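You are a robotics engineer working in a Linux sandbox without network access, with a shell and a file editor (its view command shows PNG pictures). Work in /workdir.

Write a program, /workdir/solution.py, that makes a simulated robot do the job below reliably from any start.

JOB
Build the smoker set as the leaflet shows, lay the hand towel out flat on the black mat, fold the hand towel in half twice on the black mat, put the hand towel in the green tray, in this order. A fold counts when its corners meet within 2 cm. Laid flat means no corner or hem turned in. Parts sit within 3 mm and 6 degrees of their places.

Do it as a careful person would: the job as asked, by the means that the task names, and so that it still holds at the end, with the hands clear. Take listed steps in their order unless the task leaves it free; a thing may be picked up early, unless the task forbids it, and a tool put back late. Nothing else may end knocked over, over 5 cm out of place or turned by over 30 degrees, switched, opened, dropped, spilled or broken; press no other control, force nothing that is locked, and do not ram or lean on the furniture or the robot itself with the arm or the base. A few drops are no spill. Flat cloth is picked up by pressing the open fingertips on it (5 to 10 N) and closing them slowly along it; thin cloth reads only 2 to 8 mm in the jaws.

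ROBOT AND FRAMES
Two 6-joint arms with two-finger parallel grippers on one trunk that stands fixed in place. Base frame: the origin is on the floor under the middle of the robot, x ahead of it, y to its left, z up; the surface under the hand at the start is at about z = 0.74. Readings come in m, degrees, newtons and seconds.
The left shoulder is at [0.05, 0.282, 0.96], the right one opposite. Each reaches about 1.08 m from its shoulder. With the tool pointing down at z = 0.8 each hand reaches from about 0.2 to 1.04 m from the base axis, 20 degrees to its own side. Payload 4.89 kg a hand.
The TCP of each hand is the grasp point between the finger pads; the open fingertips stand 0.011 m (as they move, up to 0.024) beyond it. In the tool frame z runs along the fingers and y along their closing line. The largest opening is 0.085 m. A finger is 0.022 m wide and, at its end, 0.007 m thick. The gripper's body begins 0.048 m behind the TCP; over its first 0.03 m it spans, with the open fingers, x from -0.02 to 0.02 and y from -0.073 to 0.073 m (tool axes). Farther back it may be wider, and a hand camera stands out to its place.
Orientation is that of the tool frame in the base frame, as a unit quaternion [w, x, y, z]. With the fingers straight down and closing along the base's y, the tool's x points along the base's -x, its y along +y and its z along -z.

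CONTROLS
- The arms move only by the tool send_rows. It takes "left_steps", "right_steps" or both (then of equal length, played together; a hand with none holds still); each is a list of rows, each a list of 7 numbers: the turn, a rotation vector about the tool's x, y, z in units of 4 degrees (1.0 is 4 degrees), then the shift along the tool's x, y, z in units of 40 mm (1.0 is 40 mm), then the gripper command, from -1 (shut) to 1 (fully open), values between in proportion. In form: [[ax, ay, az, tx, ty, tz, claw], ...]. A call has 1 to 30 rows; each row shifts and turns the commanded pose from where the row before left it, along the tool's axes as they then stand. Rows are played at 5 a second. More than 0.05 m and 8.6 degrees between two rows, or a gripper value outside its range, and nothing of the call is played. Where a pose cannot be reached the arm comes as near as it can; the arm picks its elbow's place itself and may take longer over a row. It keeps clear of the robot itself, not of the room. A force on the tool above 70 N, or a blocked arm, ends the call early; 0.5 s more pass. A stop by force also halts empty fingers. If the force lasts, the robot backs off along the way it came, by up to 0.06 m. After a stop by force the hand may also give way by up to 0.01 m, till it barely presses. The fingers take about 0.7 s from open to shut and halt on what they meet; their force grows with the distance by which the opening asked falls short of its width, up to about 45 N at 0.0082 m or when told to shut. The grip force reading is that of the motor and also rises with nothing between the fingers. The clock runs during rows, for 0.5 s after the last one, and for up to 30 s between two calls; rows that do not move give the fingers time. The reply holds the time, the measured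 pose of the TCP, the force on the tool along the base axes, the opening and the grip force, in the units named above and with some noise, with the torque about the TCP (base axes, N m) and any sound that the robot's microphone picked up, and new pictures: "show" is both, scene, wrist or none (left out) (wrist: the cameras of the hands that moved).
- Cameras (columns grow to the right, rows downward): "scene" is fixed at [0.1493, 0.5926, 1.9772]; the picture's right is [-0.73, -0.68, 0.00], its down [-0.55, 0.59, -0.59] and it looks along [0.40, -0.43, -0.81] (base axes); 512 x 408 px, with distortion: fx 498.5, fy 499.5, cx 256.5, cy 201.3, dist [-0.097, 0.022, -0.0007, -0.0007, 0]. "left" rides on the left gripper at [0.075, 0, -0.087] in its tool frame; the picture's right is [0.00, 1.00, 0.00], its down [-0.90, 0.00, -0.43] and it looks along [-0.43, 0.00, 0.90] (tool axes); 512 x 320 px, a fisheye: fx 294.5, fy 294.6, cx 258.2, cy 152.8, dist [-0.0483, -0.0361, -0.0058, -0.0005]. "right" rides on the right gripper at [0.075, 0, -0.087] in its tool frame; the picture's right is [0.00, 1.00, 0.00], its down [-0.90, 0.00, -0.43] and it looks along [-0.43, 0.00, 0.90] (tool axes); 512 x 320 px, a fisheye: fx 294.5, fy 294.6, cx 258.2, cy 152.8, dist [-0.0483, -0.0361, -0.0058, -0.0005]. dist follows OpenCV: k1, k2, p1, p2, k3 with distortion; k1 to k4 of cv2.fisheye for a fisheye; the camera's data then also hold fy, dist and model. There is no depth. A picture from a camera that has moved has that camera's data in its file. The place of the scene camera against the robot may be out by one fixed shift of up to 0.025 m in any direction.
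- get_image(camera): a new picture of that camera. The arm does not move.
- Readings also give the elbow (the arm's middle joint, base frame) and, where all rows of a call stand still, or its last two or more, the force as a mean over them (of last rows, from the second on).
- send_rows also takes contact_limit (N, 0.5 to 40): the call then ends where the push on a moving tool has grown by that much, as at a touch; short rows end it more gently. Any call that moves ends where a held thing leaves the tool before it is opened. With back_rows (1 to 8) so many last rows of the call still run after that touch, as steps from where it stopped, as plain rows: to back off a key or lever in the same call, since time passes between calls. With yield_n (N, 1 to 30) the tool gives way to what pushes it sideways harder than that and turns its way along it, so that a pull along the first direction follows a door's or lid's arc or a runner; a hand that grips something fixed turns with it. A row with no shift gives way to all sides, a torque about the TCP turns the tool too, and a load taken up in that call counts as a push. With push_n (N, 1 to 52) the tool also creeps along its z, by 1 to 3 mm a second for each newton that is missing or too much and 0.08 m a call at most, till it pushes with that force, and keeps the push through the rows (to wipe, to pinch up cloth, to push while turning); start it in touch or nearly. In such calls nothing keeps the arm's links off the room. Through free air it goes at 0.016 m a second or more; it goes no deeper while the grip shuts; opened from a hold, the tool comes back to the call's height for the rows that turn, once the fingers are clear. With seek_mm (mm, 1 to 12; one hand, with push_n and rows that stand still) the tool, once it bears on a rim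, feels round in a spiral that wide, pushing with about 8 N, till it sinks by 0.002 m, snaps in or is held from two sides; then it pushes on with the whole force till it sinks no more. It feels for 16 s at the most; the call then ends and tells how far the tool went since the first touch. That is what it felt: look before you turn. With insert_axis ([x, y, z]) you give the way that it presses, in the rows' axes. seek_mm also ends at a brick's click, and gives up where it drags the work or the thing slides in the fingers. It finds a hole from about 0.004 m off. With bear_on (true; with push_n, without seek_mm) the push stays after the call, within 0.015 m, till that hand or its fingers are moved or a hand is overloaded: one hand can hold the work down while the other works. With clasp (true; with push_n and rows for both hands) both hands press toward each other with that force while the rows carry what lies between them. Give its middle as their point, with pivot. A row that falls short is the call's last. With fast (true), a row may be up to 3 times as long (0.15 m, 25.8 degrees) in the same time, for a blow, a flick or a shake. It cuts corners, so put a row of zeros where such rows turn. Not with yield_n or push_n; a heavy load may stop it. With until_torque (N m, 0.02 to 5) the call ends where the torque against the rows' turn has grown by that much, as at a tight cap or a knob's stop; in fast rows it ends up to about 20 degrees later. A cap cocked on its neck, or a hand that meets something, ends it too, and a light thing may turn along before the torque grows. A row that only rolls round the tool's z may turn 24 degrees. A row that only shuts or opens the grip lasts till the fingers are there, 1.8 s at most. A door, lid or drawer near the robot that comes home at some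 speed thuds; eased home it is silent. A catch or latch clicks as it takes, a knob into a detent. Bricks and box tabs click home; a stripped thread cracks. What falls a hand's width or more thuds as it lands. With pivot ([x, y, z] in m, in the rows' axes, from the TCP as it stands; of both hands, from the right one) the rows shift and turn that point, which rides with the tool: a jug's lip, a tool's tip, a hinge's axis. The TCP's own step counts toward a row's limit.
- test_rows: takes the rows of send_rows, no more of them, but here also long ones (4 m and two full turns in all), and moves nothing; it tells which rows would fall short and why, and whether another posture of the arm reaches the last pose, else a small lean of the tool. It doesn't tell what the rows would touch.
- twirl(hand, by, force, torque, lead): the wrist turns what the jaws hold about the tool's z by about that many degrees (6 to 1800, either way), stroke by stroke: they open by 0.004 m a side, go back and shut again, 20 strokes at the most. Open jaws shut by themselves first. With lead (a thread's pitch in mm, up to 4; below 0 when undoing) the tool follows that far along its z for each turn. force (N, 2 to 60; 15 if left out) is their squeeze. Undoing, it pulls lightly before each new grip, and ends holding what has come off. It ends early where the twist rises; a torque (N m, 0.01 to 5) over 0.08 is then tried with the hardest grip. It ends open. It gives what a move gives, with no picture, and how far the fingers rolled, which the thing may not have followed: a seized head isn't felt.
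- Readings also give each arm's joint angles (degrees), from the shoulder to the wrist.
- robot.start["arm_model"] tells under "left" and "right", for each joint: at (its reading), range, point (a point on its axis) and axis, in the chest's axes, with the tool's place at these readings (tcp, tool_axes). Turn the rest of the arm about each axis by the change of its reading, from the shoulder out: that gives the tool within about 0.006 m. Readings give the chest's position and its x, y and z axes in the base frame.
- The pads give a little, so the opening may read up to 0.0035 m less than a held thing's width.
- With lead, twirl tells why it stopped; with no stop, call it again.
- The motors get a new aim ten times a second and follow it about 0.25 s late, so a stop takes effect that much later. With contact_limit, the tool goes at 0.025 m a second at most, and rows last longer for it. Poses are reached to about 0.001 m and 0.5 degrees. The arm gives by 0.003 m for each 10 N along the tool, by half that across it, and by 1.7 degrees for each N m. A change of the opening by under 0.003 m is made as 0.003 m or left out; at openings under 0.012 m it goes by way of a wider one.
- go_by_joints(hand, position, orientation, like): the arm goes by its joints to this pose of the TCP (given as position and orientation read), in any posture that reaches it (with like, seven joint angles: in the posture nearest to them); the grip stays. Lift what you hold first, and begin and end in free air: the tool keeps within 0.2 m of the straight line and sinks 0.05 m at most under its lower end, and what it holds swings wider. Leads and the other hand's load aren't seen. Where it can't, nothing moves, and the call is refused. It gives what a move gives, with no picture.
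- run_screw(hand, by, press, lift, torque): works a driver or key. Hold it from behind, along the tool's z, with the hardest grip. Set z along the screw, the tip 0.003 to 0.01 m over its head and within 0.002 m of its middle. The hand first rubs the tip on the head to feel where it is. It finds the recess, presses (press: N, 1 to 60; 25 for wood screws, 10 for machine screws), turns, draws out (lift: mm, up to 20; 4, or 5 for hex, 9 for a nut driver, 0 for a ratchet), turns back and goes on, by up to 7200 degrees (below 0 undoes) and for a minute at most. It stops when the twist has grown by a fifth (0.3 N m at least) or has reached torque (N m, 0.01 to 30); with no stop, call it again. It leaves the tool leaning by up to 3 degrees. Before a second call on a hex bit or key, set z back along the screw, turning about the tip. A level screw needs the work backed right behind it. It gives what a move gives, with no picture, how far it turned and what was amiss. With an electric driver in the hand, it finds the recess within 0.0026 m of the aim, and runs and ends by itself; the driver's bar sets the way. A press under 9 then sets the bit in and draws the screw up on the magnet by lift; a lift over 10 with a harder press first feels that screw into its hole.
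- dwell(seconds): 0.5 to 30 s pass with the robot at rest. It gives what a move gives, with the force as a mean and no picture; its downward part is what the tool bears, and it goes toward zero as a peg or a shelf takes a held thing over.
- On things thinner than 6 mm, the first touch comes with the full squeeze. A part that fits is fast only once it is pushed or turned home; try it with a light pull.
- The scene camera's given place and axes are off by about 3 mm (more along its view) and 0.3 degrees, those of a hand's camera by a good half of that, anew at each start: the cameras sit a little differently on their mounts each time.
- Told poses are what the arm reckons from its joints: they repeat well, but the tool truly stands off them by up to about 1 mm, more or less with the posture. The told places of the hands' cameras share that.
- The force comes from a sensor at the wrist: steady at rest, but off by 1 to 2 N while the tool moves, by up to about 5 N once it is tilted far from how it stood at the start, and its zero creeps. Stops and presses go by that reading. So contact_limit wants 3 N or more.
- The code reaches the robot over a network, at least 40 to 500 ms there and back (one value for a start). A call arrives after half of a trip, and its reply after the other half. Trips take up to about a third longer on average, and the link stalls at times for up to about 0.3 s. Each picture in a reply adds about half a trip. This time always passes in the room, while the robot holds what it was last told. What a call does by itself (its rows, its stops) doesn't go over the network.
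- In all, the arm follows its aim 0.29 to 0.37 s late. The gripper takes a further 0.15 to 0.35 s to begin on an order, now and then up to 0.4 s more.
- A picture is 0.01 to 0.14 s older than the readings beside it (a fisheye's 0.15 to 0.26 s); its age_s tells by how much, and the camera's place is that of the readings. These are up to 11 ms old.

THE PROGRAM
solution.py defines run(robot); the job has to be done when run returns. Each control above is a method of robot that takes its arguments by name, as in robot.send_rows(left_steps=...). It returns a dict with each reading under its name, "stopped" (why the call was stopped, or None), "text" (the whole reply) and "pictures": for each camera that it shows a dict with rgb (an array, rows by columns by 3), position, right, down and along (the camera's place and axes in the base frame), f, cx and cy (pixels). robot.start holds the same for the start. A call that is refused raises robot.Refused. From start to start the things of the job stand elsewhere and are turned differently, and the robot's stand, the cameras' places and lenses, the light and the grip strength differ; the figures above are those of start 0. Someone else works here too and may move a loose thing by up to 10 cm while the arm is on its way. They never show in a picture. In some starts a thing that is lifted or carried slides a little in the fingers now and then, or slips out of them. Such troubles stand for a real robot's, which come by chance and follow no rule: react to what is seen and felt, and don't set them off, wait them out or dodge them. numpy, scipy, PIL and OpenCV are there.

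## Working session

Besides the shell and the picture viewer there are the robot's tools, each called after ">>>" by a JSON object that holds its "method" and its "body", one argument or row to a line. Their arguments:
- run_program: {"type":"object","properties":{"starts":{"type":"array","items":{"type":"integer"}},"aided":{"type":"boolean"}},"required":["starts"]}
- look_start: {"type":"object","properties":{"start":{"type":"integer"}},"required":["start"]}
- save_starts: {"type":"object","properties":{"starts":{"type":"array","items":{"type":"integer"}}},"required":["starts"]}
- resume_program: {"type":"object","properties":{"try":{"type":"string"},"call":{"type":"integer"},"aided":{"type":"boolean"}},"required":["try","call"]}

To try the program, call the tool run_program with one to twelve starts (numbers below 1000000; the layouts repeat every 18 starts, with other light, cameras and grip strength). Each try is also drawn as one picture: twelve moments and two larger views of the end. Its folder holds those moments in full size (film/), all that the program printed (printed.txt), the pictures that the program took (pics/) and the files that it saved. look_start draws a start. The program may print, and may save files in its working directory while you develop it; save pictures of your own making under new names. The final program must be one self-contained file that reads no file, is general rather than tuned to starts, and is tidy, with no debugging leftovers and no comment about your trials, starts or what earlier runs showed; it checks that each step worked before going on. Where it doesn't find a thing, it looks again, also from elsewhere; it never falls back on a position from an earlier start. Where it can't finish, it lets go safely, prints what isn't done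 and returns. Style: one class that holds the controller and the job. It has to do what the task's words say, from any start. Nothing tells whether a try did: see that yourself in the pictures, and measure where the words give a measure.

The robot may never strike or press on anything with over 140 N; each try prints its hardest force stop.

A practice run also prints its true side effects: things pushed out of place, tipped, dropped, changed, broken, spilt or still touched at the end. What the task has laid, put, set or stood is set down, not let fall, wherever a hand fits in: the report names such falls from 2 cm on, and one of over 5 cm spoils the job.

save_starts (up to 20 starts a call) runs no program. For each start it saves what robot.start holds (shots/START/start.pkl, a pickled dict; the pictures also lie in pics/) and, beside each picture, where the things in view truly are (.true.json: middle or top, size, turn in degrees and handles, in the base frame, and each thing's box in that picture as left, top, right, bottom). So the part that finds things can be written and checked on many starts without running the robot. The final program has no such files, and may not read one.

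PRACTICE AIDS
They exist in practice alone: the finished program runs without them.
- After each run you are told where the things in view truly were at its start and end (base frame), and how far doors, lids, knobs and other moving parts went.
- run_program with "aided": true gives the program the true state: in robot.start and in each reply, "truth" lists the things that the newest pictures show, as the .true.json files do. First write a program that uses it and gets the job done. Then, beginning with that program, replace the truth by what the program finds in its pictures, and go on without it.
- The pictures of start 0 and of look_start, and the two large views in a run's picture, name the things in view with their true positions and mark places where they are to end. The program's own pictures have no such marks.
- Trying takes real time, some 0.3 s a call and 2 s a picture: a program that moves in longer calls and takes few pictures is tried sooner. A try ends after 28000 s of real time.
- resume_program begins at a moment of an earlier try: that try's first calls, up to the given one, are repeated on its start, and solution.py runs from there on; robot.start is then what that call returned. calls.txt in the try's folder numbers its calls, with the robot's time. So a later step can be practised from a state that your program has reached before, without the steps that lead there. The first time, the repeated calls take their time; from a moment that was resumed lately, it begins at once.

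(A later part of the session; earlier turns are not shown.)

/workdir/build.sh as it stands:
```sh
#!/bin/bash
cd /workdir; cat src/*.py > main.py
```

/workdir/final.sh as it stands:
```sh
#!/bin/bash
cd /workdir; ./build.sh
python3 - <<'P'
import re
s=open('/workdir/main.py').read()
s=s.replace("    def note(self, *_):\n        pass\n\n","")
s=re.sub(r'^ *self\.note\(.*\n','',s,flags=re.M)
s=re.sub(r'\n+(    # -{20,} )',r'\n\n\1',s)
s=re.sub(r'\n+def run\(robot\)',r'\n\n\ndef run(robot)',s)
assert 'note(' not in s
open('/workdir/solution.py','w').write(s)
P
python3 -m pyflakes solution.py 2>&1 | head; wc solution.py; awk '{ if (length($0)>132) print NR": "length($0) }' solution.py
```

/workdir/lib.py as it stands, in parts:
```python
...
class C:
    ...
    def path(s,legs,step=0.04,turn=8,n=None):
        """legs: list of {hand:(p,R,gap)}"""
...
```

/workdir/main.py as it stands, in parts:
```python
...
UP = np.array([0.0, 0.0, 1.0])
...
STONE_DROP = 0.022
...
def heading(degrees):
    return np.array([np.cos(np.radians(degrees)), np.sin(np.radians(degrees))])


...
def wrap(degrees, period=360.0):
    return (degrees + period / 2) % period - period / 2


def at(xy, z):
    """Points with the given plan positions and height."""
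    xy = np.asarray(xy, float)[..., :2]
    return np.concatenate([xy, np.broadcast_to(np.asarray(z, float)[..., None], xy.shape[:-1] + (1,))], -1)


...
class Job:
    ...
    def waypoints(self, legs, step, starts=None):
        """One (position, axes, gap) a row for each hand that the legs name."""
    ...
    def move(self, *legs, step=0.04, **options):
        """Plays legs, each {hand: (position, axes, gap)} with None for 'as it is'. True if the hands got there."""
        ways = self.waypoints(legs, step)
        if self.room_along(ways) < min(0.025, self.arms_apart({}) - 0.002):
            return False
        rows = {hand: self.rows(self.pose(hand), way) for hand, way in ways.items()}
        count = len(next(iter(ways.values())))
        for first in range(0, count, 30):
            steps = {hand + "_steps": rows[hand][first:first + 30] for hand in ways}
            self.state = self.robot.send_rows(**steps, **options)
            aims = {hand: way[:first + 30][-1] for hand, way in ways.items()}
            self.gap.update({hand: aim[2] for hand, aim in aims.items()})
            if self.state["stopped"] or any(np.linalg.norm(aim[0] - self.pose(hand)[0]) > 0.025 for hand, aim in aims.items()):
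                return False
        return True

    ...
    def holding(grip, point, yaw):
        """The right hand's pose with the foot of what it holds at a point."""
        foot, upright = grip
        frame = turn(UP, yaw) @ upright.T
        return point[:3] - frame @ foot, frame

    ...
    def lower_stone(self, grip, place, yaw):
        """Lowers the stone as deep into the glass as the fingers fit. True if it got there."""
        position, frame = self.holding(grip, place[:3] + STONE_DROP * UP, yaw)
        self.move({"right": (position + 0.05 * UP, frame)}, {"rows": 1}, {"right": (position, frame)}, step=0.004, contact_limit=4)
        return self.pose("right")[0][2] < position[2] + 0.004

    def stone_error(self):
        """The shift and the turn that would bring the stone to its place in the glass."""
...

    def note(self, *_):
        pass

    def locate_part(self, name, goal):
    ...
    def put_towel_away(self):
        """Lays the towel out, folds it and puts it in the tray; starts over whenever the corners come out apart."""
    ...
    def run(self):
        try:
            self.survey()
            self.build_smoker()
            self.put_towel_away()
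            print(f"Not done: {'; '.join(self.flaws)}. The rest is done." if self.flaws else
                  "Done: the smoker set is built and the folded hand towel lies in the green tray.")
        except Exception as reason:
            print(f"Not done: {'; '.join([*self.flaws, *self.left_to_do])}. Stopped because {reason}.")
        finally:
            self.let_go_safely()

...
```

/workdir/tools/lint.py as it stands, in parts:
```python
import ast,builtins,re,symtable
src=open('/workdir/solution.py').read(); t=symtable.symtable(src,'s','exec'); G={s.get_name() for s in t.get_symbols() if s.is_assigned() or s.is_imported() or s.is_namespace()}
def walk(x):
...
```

```bash
cd /workdir; python3 - <<'E'
s=open('/workdir/main.py').read()
def rep(old,new):
    global s
    assert s.count(old)==1,(old,s.count(old)); s=s.replace(old,new)
rep('''        ways = self.waypoints(legs, step)
        if self.room_along''','''        if "truth" in self.robot.start and self.state["time"] > 850 and not getattr(self, "late", 0):
            self.late = 1
            raise RuntimeError("practice time cap")
        ways = self.waypoints(legs, step)
        if self.room_along''')
rep('''place[:3] + STONE_DROP * UP, yaw)
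        self.move({"right": (position + 0.05 * UP, frame)}''','''place[:3] + STONE_DROP * UP, yaw)
        if "truth" in self.robot.start and int(1e6 * place[0]) % 3:
            print("stone let go off its place on purpose")
            position, frame = self.holding(grip, place[:3] + at(0.004 * heading(1e5 * place[0]), STONE_DROP + 0.009), yaw + (-22, 14)[int(1e6 * place[0]) % 3 - 1])
        self.move({"right": (position + 0.05 * UP, frame)}''')
rep('''    def note(self, *_):
        pass
''','''    def note(self, *a):
        if a[0] in ("TOUCH", "SLID", "STONE"):
            t = {x["name"]: x for x in self.state.get("truth", [])}
            b, g, k = (t.get(n) for n in ("slate serving board", "small whisky glass", "grey chilling stone"))
            extra = ""
            if a[0] == "STONE" and b and g and k:
                extra = "true stone %s glass %s yaw %d" % (np.round((np.array(k["centre"]) - b["centre"]) * 1000)[:2], np.round((np.array(g["centre"]) - b["centre"]) * 1000), wrap(k["yaw"] - b["yaw"], 90))
            print(a[0], *[np.round(x, 1) for x in a[1:]], extra)
''')
rep('''            self.put_towel_away()
''','''            if "truth" in self.robot.start:
                print("practice: towel left out, whatever the next line says")
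            else:
                self.put_towel_away()
''')
open('/workdir/solution.py','w').write(s)
E
python3 -c "import ast;ast.parse(open('/workdir/solution.py').read());import sys;sys.path.insert(0,'/workdir');import solution, solution_final"
```

```text
(no output)
```

>>> {"method": "run_program", "body": {
  "starts": [225,226,227,228,229,230,231,232],
  "aided": true
}}

```text
start 225: the program ran to its end; ended at 508 s after 200 calls; force stops 0; side effects: none; picture: runs/025_start225/film.png
truly, at the start (base frame, m): slate serving board middle [0.815, -0.29, 0.747], turned -90.0 degrees; copper coaster middle [0.708, -0.284, 0.748], turned -101.0 degrees; small whisky glass middle [0.7, -0.373, 0.78], turned -81.0 degrees; grey chilling stone middle [0.612, -0.19, 0.752], turned -55.0 degrees; oak smoker top middle [0.595, -0.332, 0.759], turned -104.0 degrees; steel chip basket middle [0.696, -0.216, 0.751], turned -91.0 degrees; walnut smoker lid middle [0.615, -0.249, 0.757], turned -177.0 degrees; red oak chip tin middle [0.643, -0.475, 0.763], turned 125.0 degrees; blue almond dish middle [0.744, -0.532, 0.754], turned 78.0 degrees; hand towel middle [0.625, 0.391, 0.758], its own corners [[0.586, 0.431, 0.743], [0.553, 0.33, 0.746], [0.598, 0.287, 0.763], [0.625, 0.436, 0.767]], 36% lying open; black mat top [0.705, 0.045, 0.742], turned -90.0 degrees; tray top [0.906, 0.345, 0.744], turned -109.0 degrees
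truly, at the end (base frame, m): slate serving board middle [0.815, -0.29, 0.747], turned -90.0 degrees; copper coaster middle [0.815, -0.29, 0.756], turned -42.0 degrees; small whisky glass middle [0.816, -0.29, 0.792], turned -71.0 degrees; grey chilling stone middle [0.815, -0.29, 0.776], turned 0.0 degrees; oak smoker top middle [0.815, -0.29, 0.843], turned -104.0 degrees; steel chip basket middle [0.815, -0.29, 0.861], turned -101.0 degrees; walnut smoker lid middle [0.814, -0.29, 0.879], turned -178.0 degrees; red oak chip tin middle [0.815, -0.372, 0.771], turned -89.0 degrees; blue almond dish middle [0.817, -0.209, 0.762], turned 18.0 degrees; hand towel middle [0.625, 0.391, 0.758], its own corners [[0.586, 0.431, 0.743], [0.553, 0.33, 0.746], [0.598, 0.287, 0.763], [0.625, 0.436, 0.767]], 36% lying open; black mat top [0.705, 0.045, 0.742], turned -90.0 degrees; tray top [0.906, 0.345, 0.744], turned -109.0 degrees
truly, parts that move: pink gift box inner wall turns from 90 (shut) to 0 (open) degrees: -0 at the start, -0 to -0 on the way, -0 at the end; pink gift box wall top turns from 90 (shut) to 0 (open) degrees: -0 at the start, -0 to -0 on the way, -0 at the end; pink gift box front wall turns from 90 (shut) to 0 (open) degrees: -0 at the start, -0 to -0 on the way, -0 at the end; pink gift box right front ear turns from 90 (shut) to 0 (open) degrees: -0 at the start, -0 to -0 on the way, -0 at the end; pink gift box left front ear turns from 90 (shut) to 0 (open) degrees: -0 at the start, -0 to -0 on the way, -0 at the end
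STONE [-0.1 -0.1] -0.4 true stone [0. 0.] glass [ 1.  0. 45.] yaw 0
STONE [-0.1 -0.1] -0.4 true stone [0. 0.] glass [ 1.  0. 45.] yaw 0
practice: towel left out, whatever the next line says
Done: the smoker set is built and the folded hand towel lies in the green tray.

start 226: the program ran to its end; ended at 523 s after 211 calls; force stops 0; side effects: none; picture: runs/025_start226/film.png
truly, at the start (base frame, m): slate serving board middle [0.765, -0.371, 0.747], turned -8.0 degrees; copper coaster middle [0.716, -0.515, 0.748], turned 155.0 degrees; small whisky glass middle [0.59, -0.609, 0.78], turned 153.0 degrees; grey chilling stone middle [0.476, -0.317, 0.752], turned 0.0 degrees; oak smoker top middle [0.484, -0.387, 0.759], turned -10.0 degrees; steel chip basket middle [0.721, -0.22, 0.751], turned 45.0 degrees; walnut smoker lid middle [0.501, -0.48, 0.757], turned 171.0 degrees; red oak chip tin middle [0.59, -0.246, 0.763], turned -22.0 degrees; blue almond dish middle [0.582, -0.471, 0.754], turned 29.0 degrees; hand towel middle [0.524, 0.324, 0.757], its own corners [[0.517, 0.374, 0.743], [0.431, 0.309, 0.746], [0.433, 0.258, 0.75], [0.575, 0.325, 0.768]], 39% lying open; black mat top [0.605, -0.005, 0.742], turned -90.0 degrees; tray top [0.764, 0.328, 0.744], turned -96.0 degrees; leaflet middle [0.874, -0.08, 0.873], turned -90.0 degrees; green tray middle [0.764, 0.328, 0.75], turned -96.0 degrees
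truly, at the end (base frame, m): slate serving board middle [0.765, -0.371, 0.747], turned -9.0 degrees; copper coaster middle [0.765, -0.371, 0.756], turned 167.0 degrees; small whisky glass middle [0.765, -0.37, 0.792], turned 169.0 degrees; grey chilling stone middle [0.764, -0.371, 0.776], turned 81.0 degrees; oak smoker top middle [0.766, -0.371, 0.843], turned -9.0 degrees; steel chip basket middle [0.765, -0.371, 0.861], turned 27.0 degrees; walnut smoker lid middle [0.766, -0.371, 0.879], turned -167.0 degrees; red oak chip tin middle [0.846, -0.383, 0.771], turned -10.0 degrees; blue almond dish middle [0.684, -0.36, 0.762], turned 41.0 degrees; hand towel middle [0.524, 0.324, 0.757], its own corners [[0.517, 0.374, 0.743], [0.431, 0.309, 0.746], [0.433, 0.258, 0.75], [0.575, 0.325, 0.768]], 39% lying open; black mat top [0.605, -0.005, 0.742], turned -90.0 degrees; tray top [0.764, 0.328, 0.744], turned -96.0 degrees; green tray middle [0.764, 0.328, 0.75], turned -96.0 degrees
truly, parts that move: pink gift box inner wall turns from 90 (shut) to 0 (open) degrees: -0 at the start, -0 to -0 on the way, -0 at the end; pink gift box wall top turns from 90 (shut) to 0 (open) degrees: -0 at the start, -0 to -0 on the way, -0 at the end; pink gift box front wall turns from 90 (shut) to 0 (open) degrees: -0 at the start, -0 to -0 on the way, -0 at the end; pink gift box right front ear turns from 90 (shut) to 0 (open) degrees: -0 at the start, -0 to -0 on the way, -0 at the end; pink gift box left front ear turns from 90 (shut) to 0 (open) degrees: -0 at the start, -0 to -0 on the way, -0 at the end
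stone let go off its place on purpose
STONE [0.5 6.8] -14.1 true stone [-1. -7.] glass [ 0. -1. 45.] yaw 13
TOUCH -0.3 [-0.6  0.6  1.2] 
SLID [-0.2  0.  -0.6] [ 0.2 -0.8  4.4] 
STONE [ 1.5 -0.2] 0.4 true stone [-2.  1.] glass [ 0.  1. 45.] yaw -1
STONE [ 1.5 -0.2] 0.4 true stone [-2.  1.] glass [ 0.  1. 45.] yaw -1
practice: towel left out, whatever the next line says
Done: the smoker set is built and the folded hand towel lies in the green tray.

start 227: the program ran to its end; ended at 519 s after 207 calls; force stops 0; side effects: none; picture: runs/025_start227/film.png
truly, at the start (base frame, m): slate serving board middle [0.798, -0.356, 0.747], turned -91.0 degrees; copper coaster middle [0.694, -0.453, 0.748], turned -166.0 degrees; small whisky glass middle [0.65, -0.225, 0.78], turned 82.0 degrees; grey chilling stone middle [0.524, -0.204, 0.752], turned -21.0 degrees; oak smoker top middle [0.687, -0.355, 0.759], turned 78.0 degrees; steel chip basket middle [0.732, -0.199, 0.751], turned -128.0 degrees; walnut smoker lid middle [0.594, -0.31, 0.757], turned 152.0 degrees; red oak chip tin middle [0.609, -0.509, 0.763], turned -56.0 degrees; blue almond dish middle [0.703, -0.596, 0.754], turned 30.0 degrees; hand towel middle [0.622, 0.328, 0.757], its own corners [[0.588, 0.371, 0.743], [0.549, 0.275, 0.745], [0.602, 0.21, 0.76], [0.622, 0.375, 0.769]], 38% lying open; black mat top [0.705, -0.005, 0.742], turned -90.0 degrees; tray top [0.907, 0.307, 0.744], turned -84.0 degrees; green tray middle [0.907, 0.307, 0.75], turned -84.0 degrees
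truly, at the end (base frame, m): slate serving board middle [0.798, -0.356, 0.747], turned -91.0 degrees; copper coaster middle [0.797, -0.355, 0.756], turned 143.0 degrees; small whisky glass middle [0.797, -0.355, 0.792], turned 66.0 degrees; grey chilling stone middle [0.797, -0.356, 0.776], turned 4.0 degrees; oak smoker top middle [0.798, -0.355, 0.843], turned 87.0 degrees; steel chip basket middle [0.799, -0.355, 0.861], turned -99.0 degrees; walnut smoker lid middle [0.798, -0.355, 0.879], turned 152.0 degrees; red oak chip tin middle [0.798, -0.437, 0.771], turned -93.0 degrees; blue almond dish middle [0.798, -0.275, 0.762], turned -20.0 degrees; hand towel middle [0.622, 0.328, 0.757], its own corners [[0.588, 0.371, 0.743], [0.549, 0.275, 0.745], [0.602, 0.21, 0.76], [0.622, 0.375, 0.769]], 38% lying open; black mat top [0.705, -0.005, 0.742], turned -90.0 degrees; tray top [0.907, 0.307, 0.744], turned -84.0 degrees
truly, parts that move: pink gift box inner wall turns from 90 (shut) to 0 (open) degrees: -0 at the start, -0 to -0 on the way, -0 at the end; pink gift box wall top turns from 90 (shut) to 0 (open) degrees: -0 at the start, -0 to -0 on the way, -0 at the end; pink gift box right front ear turns from 90 (shut) to 0 (open) degrees: -0 at the start, -0 to -0 on the way, -0 at the end; pink gift box front wall turns from 90 (shut) to 0 (open) degrees: -0 at the start, -0 to -0 on the way, -0 at the end; pink gift box left front ear turns from 90 (shut) to 0 (open) degrees: -0 at the start, -0 to -0 on the way, -0 at the end
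stone let go off its place on purpose
STONE [1.  2.6] -15.8 true stone [-1. -3.] glass [-1.  0. 45.] yaw 17
TOUCH -0.1 [-0.2  0.1  1.7] 
SLID [ 0.3  0.4 -0.2] [-0.8 -0.7  4. ] 
STONE [ 0.8 -0.7] -3.8 true stone [-1.  0.] glass [ 0.  2. 45.] yaw 5
STONE [ 0.8 -0.7] -3.8 true stone [-1.  0.] glass [ 0.  2. 45.] yaw 5
practice: towel left out, whatever the next line says
Done: the smoker set is built and the folded hand towel lies in the green tray.

start 228: the program ran to its end; ended at 512 s after 195 calls; force stops 0; side effects: none; picture: runs/025_start228/film.png
truly, at the start (base frame, m): slate serving board middle [0.884, -0.352, 0.747], turned -159.0 degrees; copper coaster middle [0.628, -0.497, 0.748], turned -176.0 degrees; small whisky glass middle [0.69, -0.285, 0.78], turned -88.0 degrees; grey chilling stone middle [0.664, -0.197, 0.752], turned -123.0 degrees; oak smoker top middle [0.552, -0.388, 0.759], turned 113.0 degrees; steel chip basket middle [0.576, -0.203, 0.751], turned 143.0 degrees; walnut smoker lid middle [0.565, -0.289, 0.757], turned -20.0 degrees; red oak chip tin middle [0.504, -0.503, 0.763], turned 85.0 degrees; blue almond dish middle [0.753, -0.5, 0.754], turned -118.0 degrees; hand towel middle [0.592, 0.36, 0.757], its own corners [[0.569, 0.405, 0.743], [0.505, 0.326, 0.746], [0.531, 0.271, 0.76], [0.604, 0.407, 0.764]], 36% lying open; black mat top [0.655, 0.045, 0.742], turned -90.0 degrees; tray top [0.841, 0.362, 0.744], turned -107.0 degrees
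truly, at the end (base frame, m): slate serving board middle [0.884, -0.352, 0.747], turned -159.0 degrees; copper coaster middle [0.883, -0.352, 0.756], turned -161.0 degrees; small whisky glass middle [0.884, -0.352, 0.792], turned -97.0 degrees; grey chilling stone middle [0.883, -0.352, 0.776], turned -72.0 degrees; oak smoker top middle [0.884, -0.352, 0.843], turned 114.0 degrees; steel chip basket middle [0.884, -0.352, 0.861], turned 124.0 degrees; walnut smoker lid middle [0.883, -0.352, 0.879], turned -30.0 degrees; red oak chip tin middle [0.807, -0.381, 0.771], turned -155.0 degrees; blue almond dish middle [0.959, -0.323, 0.762], turned 111.0 degrees; hand towel middle [0.592, 0.36, 0.757], its own corners [[0.569, 0.405, 0.743], [0.505, 0.326, 0.746], [0.531, 0.271, 0.76], [0.604, 0.407, 0.764]], 36% lying open; black mat top [0.655, 0.045, 0.742], turned -90.0 degrees; tray top [0.841, 0.362, 0.744], turned -107.0 degrees
truly, parts that move: pink gift box inner wall turns from 90 (shut) to 0 (open) degrees: -0 at the start, -0 to -0 on the way, -0 at the end; pink gift box wall top turns from 90 (shut) to 0 (open) degrees: -0 at the start, -0 to -0 on the way, -0 at the end; pink gift box front wall turns from 90 (shut) to 0 (open) degrees: -0 at the start, -0 to -0 on the way, -0 at the end; pink gift box right front ear turns from 90 (shut) to 0 (open) degrees: -0 at the start, -0 to -0 on the way, -0 at the end; pink gift box left front ear turns from 90 (shut) to 0 (open) degrees: -0 at the start, -0 to -0 on the way, -0 at the end
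STONE [1.  0.1] 2.1 true stone [-1.  0.] glass [ 0.  0. 45.] yaw -2
STONE [1.  0.1] 2.1 true stone [-1.  0.] glass [ 0.  0. 45.] yaw -2
practice: towel left out, whatever the next line says
Done: the smoker set is built and the folded hand towel lies in the green tray.

start 229: the program ran to its end; ended at 559 s after 225 calls; force stops 0; side effects: none; picture: runs/025_start229/film.png
truly, at the start (base frame, m): slate serving board middle [0.815, -0.29, 0.747], turned -90.0 degrees; copper coaster middle [0.673, -0.226, 0.748], turned -164.0 degrees; small whisky glass middle [0.815, -0.493, 0.78], turned 119.0 degrees; grey chilling stone middle [0.716, -0.311, 0.752], turned -93.0 degrees; oak smoker top middle [0.691, -0.537, 0.759], turned -68.0 degrees; steel chip basket middle [0.649, -0.149, 0.751], turned 52.0 degrees; walnut smoker lid middle [0.588, -0.268, 0.757], turned -115.0 degrees; red oak chip tin middle [0.57, -0.359, 0.763], turned -144.0 degrees; blue almond dish middle [0.683, -0.418, 0.754], turned -74.0 degrees; hand towel middle [0.624, 0.362, 0.758], its own corners [[0.601, 0.412, 0.743], [0.537, 0.327, 0.746], [0.565, 0.273, 0.761], [0.639, 0.408, 0.762]], 35% lying open; black mat top [0.705, 0.045, 0.742], turned -90.0 degrees; tray top [0.87, 0.373, 0.744], turned -99.0 degrees
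truly, at the end (base frame, m): slate serving board middle [0.815, -0.29, 0.747], turned -90.0 degrees; copper coaster middle [0.814, -0.29, 0.756], turned -154.0 degrees; small whisky glass middle [0.814, -0.29, 0.792], turned 145.0 degrees; grey chilling stone middle [0.815, -0.289, 0.776], turned -91.0 degrees; oak smoker top middle [0.815, -0.29, 0.843], turned -49.0 degrees; steel chip basket middle [0.815, -0.29, 0.861], turned 42.0 degrees; walnut smoker lid middle [0.815, -0.29, 0.879], turned -145.0 degrees; red oak chip tin middle [0.814, -0.371, 0.771], turned -93.0 degrees; blue almond dish middle [0.814, -0.21, 0.762], turned -154.0 degrees; hand towel middle [0.624, 0.362, 0.758], its own corners [[0.601, 0.412, 0.743], [0.537, 0.327, 0.746], [0.565, 0.273, 0.761], [0.639, 0.408, 0.762]], 35% lying open; black mat top [0.705, 0.045, 0.742], turned -90.0 degrees; tray top [0.87, 0.373, 0.744], turned -99.0 degrees
truly, parts that move: pink gift box inner wall turns from 90 (shut) to 0 (open) degrees: -0 at the start, -0 to -0 on the way, -0 at the end; pink gift box wall top turns from 90 (shut) to 0 (open) degrees: -0 at the start, -0 to -0 on the way, -0 at the end; pink gift box left front ear turns from 90 (shut) to 0 (open) degrees: -0 at the start, -0 to -0 on the way, -0 at the end; pink gift box front wall turns from 90 (shut) to 0 (open) degrees: -0 at the start, -0 to -0 on the way, -0 at the end; pink gift box right front ear turns from 90 (shut) to 0 (open) degrees: -0 at the start, -0 to -0 on the way, -0 at the end
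stone let go off its place on purpose
STONE [-4.1 -2. ] 23.2 true stone [5. 2.] glass [ 0.  1. 45.] yaw -25
TOUCH -0.7 [-0.4 -0.1  1.6] 
SLID [-0.1  0.6 -0.9] [1.3 0.9 4.7] 
STONE [-0.6 -1.6] 6.4 true stone [1. 1.] glass [-2.  0. 45.] yaw -7
TOUCH -0.9 [-0.4 -0.2  1.4] 
SLID [ 0.3  0.5 -0.7] [-1.4  0.7  4.8] 
STONE [ 0.2 -0.4] 1.7 true stone [0. 0.] glass [-1. -1. 45.] yaw -2
STONE [ 0.2 -0.4] 1.7 true stone [0. 0.] glass [-1. -1. 45.] yaw -2
practice: towel left out, whatever the next line says
Done: the smoker set is built and the folded hand towel lies in the green tray.

start 230: the program ran to its end; ended at 585 s after 236 calls; force stops 0; side effects: none; picture: runs/025_start230/film.png
truly, at the start (base frame, m): slate serving board middle [0.881, -0.382, 0.747], turned -90.0 degrees; copper coaster middle [0.778, -0.332, 0.748], turned 63.0 degrees; small whisky glass middle [0.7, -0.552, 0.78], turned 53.0 degrees; grey chilling stone middle [0.799, -0.247, 0.753], turned -73.0 degrees; oak smoker top middle [0.736, -0.437, 0.759], turned 116.0 degrees; steel chip basket middle [0.977, -0.433, 0.751], turned 72.0 degrees; walnut smoker lid middle [0.803, -0.567, 0.757], turned -22.0 degrees; red oak chip tin middle [0.638, -0.363, 0.763], turned -102.0 degrees; blue almond dish middle [0.679, -0.277, 0.754], turned -69.0 degrees; hand towel middle [0.72, 0.244, 0.758], its own corners [[0.715, 0.298, 0.743], [0.631, 0.235, 0.745], [0.635, 0.164, 0.753], [0.747, 0.276, 0.783]], 37% lying open; black mat top [0.805, -0.055, 0.742], turned -90.0 degrees; tray top [0.976, 0.281, 0.744], turned -83.0 degrees
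truly, at the end (base frame, m): slate serving board middle [0.881, -0.382, 0.747], turned -90.0 degrees; copper coaster middle [0.881, -0.381, 0.756], turned 53.0 degrees; small whisky glass middle [0.88, -0.381, 0.792], turned 55.0 degrees; grey chilling stone middle [0.883, -0.382, 0.776], turned -87.0 degrees; oak smoker top middle [0.881, -0.381, 0.843], turned 116.0 degrees; steel chip basket middle [0.881, -0.381, 0.861], turned 51.0 degrees; walnut smoker lid middle [0.882, -0.382, 0.879], turned -12.0 degrees; red oak chip tin middle [0.881, -0.463, 0.771], turned -91.0 degrees; blue almond dish middle [0.882, -0.299, 0.762], turned -149.0 degrees; hand towel middle [0.72, 0.244, 0.758], its own corners [[0.715, 0.298, 0.743], [0.631, 0.235, 0.745], [0.635, 0.164, 0.753], [0.747, 0.276, 0.783]], 37% lying open; black mat top [0.805, -0.055, 0.742], turned -90.0 degrees; tray top [0.976, 0.281, 0.744], turned -83.0 degrees
truly, parts that move: pink gift box inner wall turns from 90 (shut) to 0 (open) degrees: -0 at the start, -0 to -0 on the way, -0 at the end; pink gift box wall top turns from 90 (shut) to 0 (open) degrees: -0 at the start, -0 to -0 on the way, -0 at the end; pink gift box right front ear turns from 90 (shut) to 0 (open) degrees: -0 at the start, -0 to -0 on the way, -0 at the end; pink gift box front wall turns from 90 (shut) to 0 (open) degrees: -0 at the start, -0 to -0 on the way, -0 at the end; pink gift box left front ear turns from 90 (shut) to 0 (open) degrees: -0 at the start, -0 to -0 on the way, -0 at the end
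stone let go off its place on purpose
STONE [-3.1 -0.8] -12.9 true stone [4. 1.] glass [ 0.  2. 45.] yaw 13
TOUCH -0.3 [0.1 0.6 1.6] 
SLID [ 1.2  0.2 -0.4] [1.  0.6 4.4] 
STONE [-1.   0.2] -5.8 true stone [1. 0.] glass [-1.  1. 45.] yaw 6
TOUCH -0.4 [0.5 0.3 1.3] 
SLID [ 0.1 -0.4 -0.5] [-0.2  0.5  4.5] 
STONE [-0.5  0.1] -2.8 true stone [1. 0.] glass [-1.  1. 45.] yaw 4
STONE [-0.5  0.1] -2.8 true stone [1. 0.] glass [-1.  1. 45.] yaw 4
practice: towel left out, whatever the next line says
Done: the smoker set is built and the folded hand towel lies in the green tray.

start 231: the program ran to its end; ended at 547 s after 232 calls; force stops 0; side effects: none; picture: runs/025_start231/film.png
truly, at the start (base frame, m): slate serving board middle [0.795, -0.292, 0.747], turned -92.0 degrees; copper coaster middle [0.658, -0.265, 0.748], turned -91.0 degrees; small whisky glass middle [0.697, -0.359, 0.78], turned -95.0 degrees; grey chilling stone middle [0.542, -0.167, 0.752], turned 12.0 degrees; oak smoker top middle [0.597, -0.361, 0.759], turned 136.0 degrees; steel chip basket middle [0.647, -0.187, 0.751], turned -152.0 degrees; walnut smoker lid middle [0.563, -0.242, 0.757], turned 51.0 degrees; red oak chip tin middle [0.573, -0.472, 0.763], turned 51.0 degrees; blue almond dish middle [0.713, -0.497, 0.754], turned 43.0 degrees; hand towel middle [0.624, 0.294, 0.757], its own corners [[0.605, 0.339, 0.743], [0.533, 0.271, 0.745], [0.564, 0.188, 0.751], [0.682, 0.302, 0.77]], 40% lying open; black mat top [0.705, 0.045, 0.742], turned -90.0 degrees; tray top [0.904, 0.358, 0.744], turned -96.0 degrees
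truly, at the end (base frame, m): slate serving board middle [0.795, -0.292, 0.747], turned -92.0 degrees; copper coaster middle [0.795, -0.292, 0.756], turned -62.0 degrees; small whisky glass middle [0.795, -0.291, 0.792], turned -76.0 degrees; grey chilling stone middle [0.796, -0.292, 0.776], turned -92.0 degrees; oak smoker top middle [0.795, -0.292, 0.843], turned 144.0 degrees; steel chip basket middle [0.795, -0.292, 0.861], turned -165.0 degrees; walnut smoker lid middle [0.794, -0.292, 0.879], turned 39.0 degrees; red oak chip tin middle [0.791, -0.374, 0.771], turned -93.0 degrees; blue almond dish middle [0.798, -0.212, 0.762], turned -30.0 degrees; hand towel middle [0.624, 0.294, 0.757], its own corners [[0.605, 0.339, 0.743], [0.533, 0.271, 0.745], [0.564, 0.188, 0.751], [0.682, 0.302, 0.77]], 40% lying open; black mat top [0.705, 0.045, 0.742], turned -90.0 degrees; tray top [0.904, 0.358, 0.744], turned -96.0 degrees
truly, parts that move: pink gift box inner wall turns from 90 (shut) to 0 (open) degrees: -0 at the start, -0 to -0 on the way, -0 at the end; pink gift box wall top turns from 90 (shut) to 0 (open) degrees: -0 at the start, -0 to -0 on the way, -0 at the end; pink gift box front wall turns from 90 (shut) to 0 (open) degrees: -0 at the start, -0 to -0 on the way, -0 at the end; pink gift box right front ear turns from 90 (shut) to 0 (open) degrees: -0 at the start, -0 to -0 on the way, -0 at the end; pink gift box left front ear turns from 90 (shut) to 0 (open) degrees: -0 at the start, -0 to -0 on the way, -0 at the end
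stone let go off its place on purpose
STONE [0.7 5.9] 21.9 true stone [-1. -6.] glass [ 0. -1. 45.] yaw -22
TOUCH -0.3 [-0.8  0.1  1. ] 
SLID [ 0.7  0.1 -0.3] [ 0.4 -2.3  3.8] 
STONE [-1.1 -0.5] 0.4 true stone [1. 1.] glass [ 0.  1. 45.] yaw 0
STONE [-1.1 -0.5] 0.4 true stone [1. 1.] glass [ 0.  1. 45.] yaw 0
practice: towel left out, whatever the next line says
Done: the smoker set is built and the folded hand towel lies in the green tray.

start 232: the program ran to its end; ended at 733 s after 251 calls; force stops 0; side effects: none; picture: runs/025_start232/film.png
truly, at the start (base frame, m): slate serving board middle [0.77, 0.005, 0.747], turned 57.0 degrees; copper coaster middle [0.533, 0.16, 0.748], turned -117.0 degrees; small whisky glass middle [0.58, 0.053, 0.78], turned -103.0 degrees; grey chilling stone middle [0.444, 0.217, 0.752], turned 55.0 degrees; oak smoker top middle [0.471, 0.025, 0.759], turned -79.0 degrees; steel chip basket middle [0.589, 0.239, 0.751], turned -37.0 degrees; walnut smoker lid middle [0.425, 0.141, 0.757], turned -121.0 degrees; red oak chip tin middle [0.526, -0.136, 0.763], turned -174.0 degrees; blue almond dish middle [0.602, -0.045, 0.754], turned 64.0 degrees; hand towel middle [0.523, 0.826, 0.757], its own corners [[0.487, 0.865, 0.743], [0.453, 0.765, 0.745], [0.491, 0.723, 0.763], [0.521, 0.874, 0.767]], 35% lying open; black mat top [0.605, 0.445, 0.742], turned -90.0 degrees; tray top [0.787, 0.773, 0.744], turned -105.0 degrees
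truly, at the end (base frame, m): slate serving board middle [0.77, 0.005, 0.747], turned 57.0 degrees; copper coaster middle [0.77, 0.006, 0.756], turned -159.0 degrees; small whisky glass middle [0.77, 0.006, 0.792], turned -105.0 degrees; grey chilling stone middle [0.771, 0.006, 0.776], turned 55.0 degrees; oak smoker top middle [0.77, 0.006, 0.843], turned -89.0 degrees; steel chip basket middle [0.77, 0.006, 0.861], turned -59.0 degrees; walnut smoker lid middle [0.77, 0.006, 0.879], turned -154.0 degrees; red oak chip tin middle [0.726, -0.063, 0.771], turned -122.0 degrees; blue almond dish middle [0.815, 0.073, 0.762], turned 151.0 degrees; hand towel middle [0.523, 0.826, 0.757], its own corners [[0.487, 0.865, 0.743], [0.453, 0.765, 0.745], [0.491, 0.723, 0.763], [0.521, 0.874, 0.767]], 35% lying open; black mat top [0.605, 0.445, 0.742], turned -90.0 degrees; tray top [0.787, 0.773, 0.744], turned -105.0 degrees; pink gift box right front ear middle [0.487, -0.431, 0.741], turned to -0.0 degrees (shut 90.0, open 0.0); pink gift box front wall middle [0.59, -0.43, 0.741], turned to -0.0 degrees (shut 90.0, open 0.0); pink gift box wall top middle [0.59, -0.4, 0.741], turned to -0.0 degrees (shut 90.0, open 0.0); pink gift box inner wall middle [0.59, -0.371, 0.741], turned to -0.0 degrees (shut 90.0, open 0.0)
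truly, parts that move: pink gift box inner wall turns from 90 (shut) to 0 (open) degrees: -0 at the start, -0 to -0 on the way, -0 at the end; pink gift box wall top turns from 90 (shut) to 0 (open) degrees: -0 at the start, -0 to -0 on the way, -0 at the end; pink gift box right front ear turns from 90 (shut) to 0 (open) degrees: -0 at the start, -0 to -0 on the way, -0 at the end; pink gift box front wall turns from 90 (shut) to 0 (open) degrees: -0 at the start, -0 to -0 on the way, -0 at the end; pink gift box left front ear turns from 90 (shut) to 0 (open) degrees: -0 at the start, -0 to -0 on the way, -0 at the end
stone let go off its place on purpose
STONE [-2.3  3.4] 19.7 true stone [ 2. -3.] glass [ 1.  0. 45.] yaw -20
TOUCH -0.5 [-0.3  0.6  1.9] 
SLID [ 1.  -0.2 -0.3] [-1.4 -1.7  3.9] 
STONE [-0.6  1.1] 9.0 true stone [1. 0.] glass [ 0.  1. 45.] yaw -9
TOUCH -0.5 [-0.7  0.1  1. ] 
SLID [ 0.4  0.2 -0.5] [ 0.4 -1.3  3.5] 
STONE [-0.4 -0.6] 2.2 true stone [1. 1.] glass [ 0.  2. 45.] yaw -2
STONE [-0.4 -0.6] 2.2 true stone [1. 1.] glass [ 0.  2. 45.] yaw -2
practice: towel left out, whatever the next line says
Done: the smoker set is built and the folded hand towel lies in the green tray.
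```

```bash
cd /workdir; cp solution.py /tmp/variant.py; ./final.sh 2>&1 | grep -v pyflakes; cmp solution.py solution_final.py && echo same; diff /tmp/variant.py solution.py | grep -v "self.note(" | grep '^[<>]'; echo ---; grep -n -i "truth\|practice\|note(\|open(\|pickle\|imread\|imwrite\|\.save\|trial" solution.py; grep -n "^class \|^def run\|^import\|^from\|print(" solution.py; cd /tmp && python3 -c "
import importlib.util as u
s=u.spec_from_file_location('s','/workdir/solution.py');m=u.module_from_spec(s);s.loader.exec_module(m);print(m.run,m.STONE_LIMITS)"; for d in /workdir/runs/023_*; do stat -c '%n %y' $d/film.png; done; stat -c '%n %y' /workdir/solution_023.py
```

```text
  2017  13782 117084 solution.py
same
<         if "truth" in self.robot.start and self.state["time"] > 850 and not getattr(self, "late", 0):
<             self.late = 1
<             raise RuntimeError("practice time cap")
< 
<         if "truth" in self.robot.start and int(1e6 * place[0]) % 3:
<             print("stone let go off its place on purpose")
<             position, frame = self.holding(grip, place[:3] + at(0.004 * heading(1e5 * place[0]), STONE_DROP + 0.009), yaw + (-22, 14)[int(1e6 * place[0]) % 3 - 1])
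<     def note(self, *a):
<         if a[0] in ("TOUCH", "SLID", "STONE"):
<             t = {x["name"]: x for x in self.state.get("truth", [])}
<             b, g, k = (t.get(n) for n in ("slate serving board", "small whisky glass", "grey chilling stone"))
<             extra = ""
<             if a[0] == "STONE" and b and g and k:
<                 extra = "true stone %s glass %s yaw %d" % (np.round((np.array(k["centre"]) - b["centre"]) * 1000)[:2], np.round((np.array(g["centre"]) - b["centre"]) * 1000), wrap(k["yaw"] - b["yaw"], 90))
<             print(a[0], *[np.round(x, 1) for x in a[1:]], extra)
< 
> 
<             if "truth" in self.robot.start:
<                 print("practice: towel left out, whatever the next line says")
<             else:
<                 self.put_towel_away()
>             self.put_towel_away()
> 
---
2:import functools
3:import itertools
5:import cv2
6:import numpy as np
7:from scipy import ndimage
8:from scipy.optimize import least_squares
9:from scipy.spatial.transform import Rotation
254:class Job:
2008:            print(f"Not done: {'; '.join(self.flaws)}. The rest is done." if self.flaws else
2011:            print(f"Not done: {'; '.join([*self.flaws, *self.left_to_do])}. Stopped because {reason}.")
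2016:def run(robot):
<function run at 0x7fbe5e966160> ((0.0022, 4), (0.0024, 4.5), (0.0027, 5.5))
/workdir/runs/023_start211/film.png 1970-01-01 00:00:00.000000000 +0000
/workdir/runs/023_start214/film.png 1970-01-01 00:00:00.000000000 +0000
/workdir/runs/023_start216/film.png 1970-01-01 00:00:00.000000000 +0000
/workdir/runs/023_start218/film.png 1970-01-01 00:00:00.000000000 +0000
/workdir/solution_023.py 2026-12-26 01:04:43.615437357 +0000
```

View /workdir/runs/025_start229/film.png

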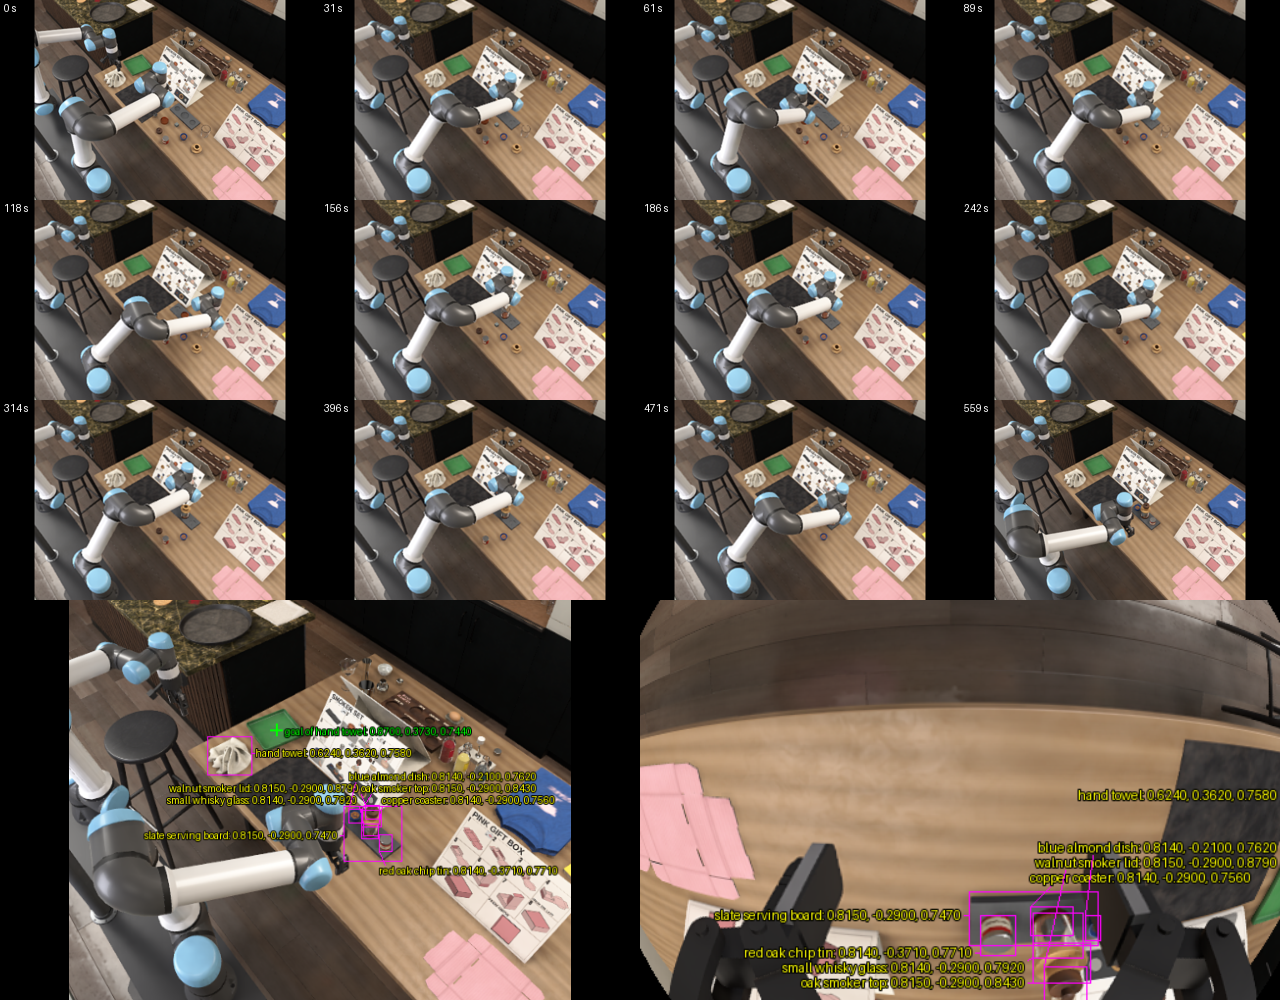

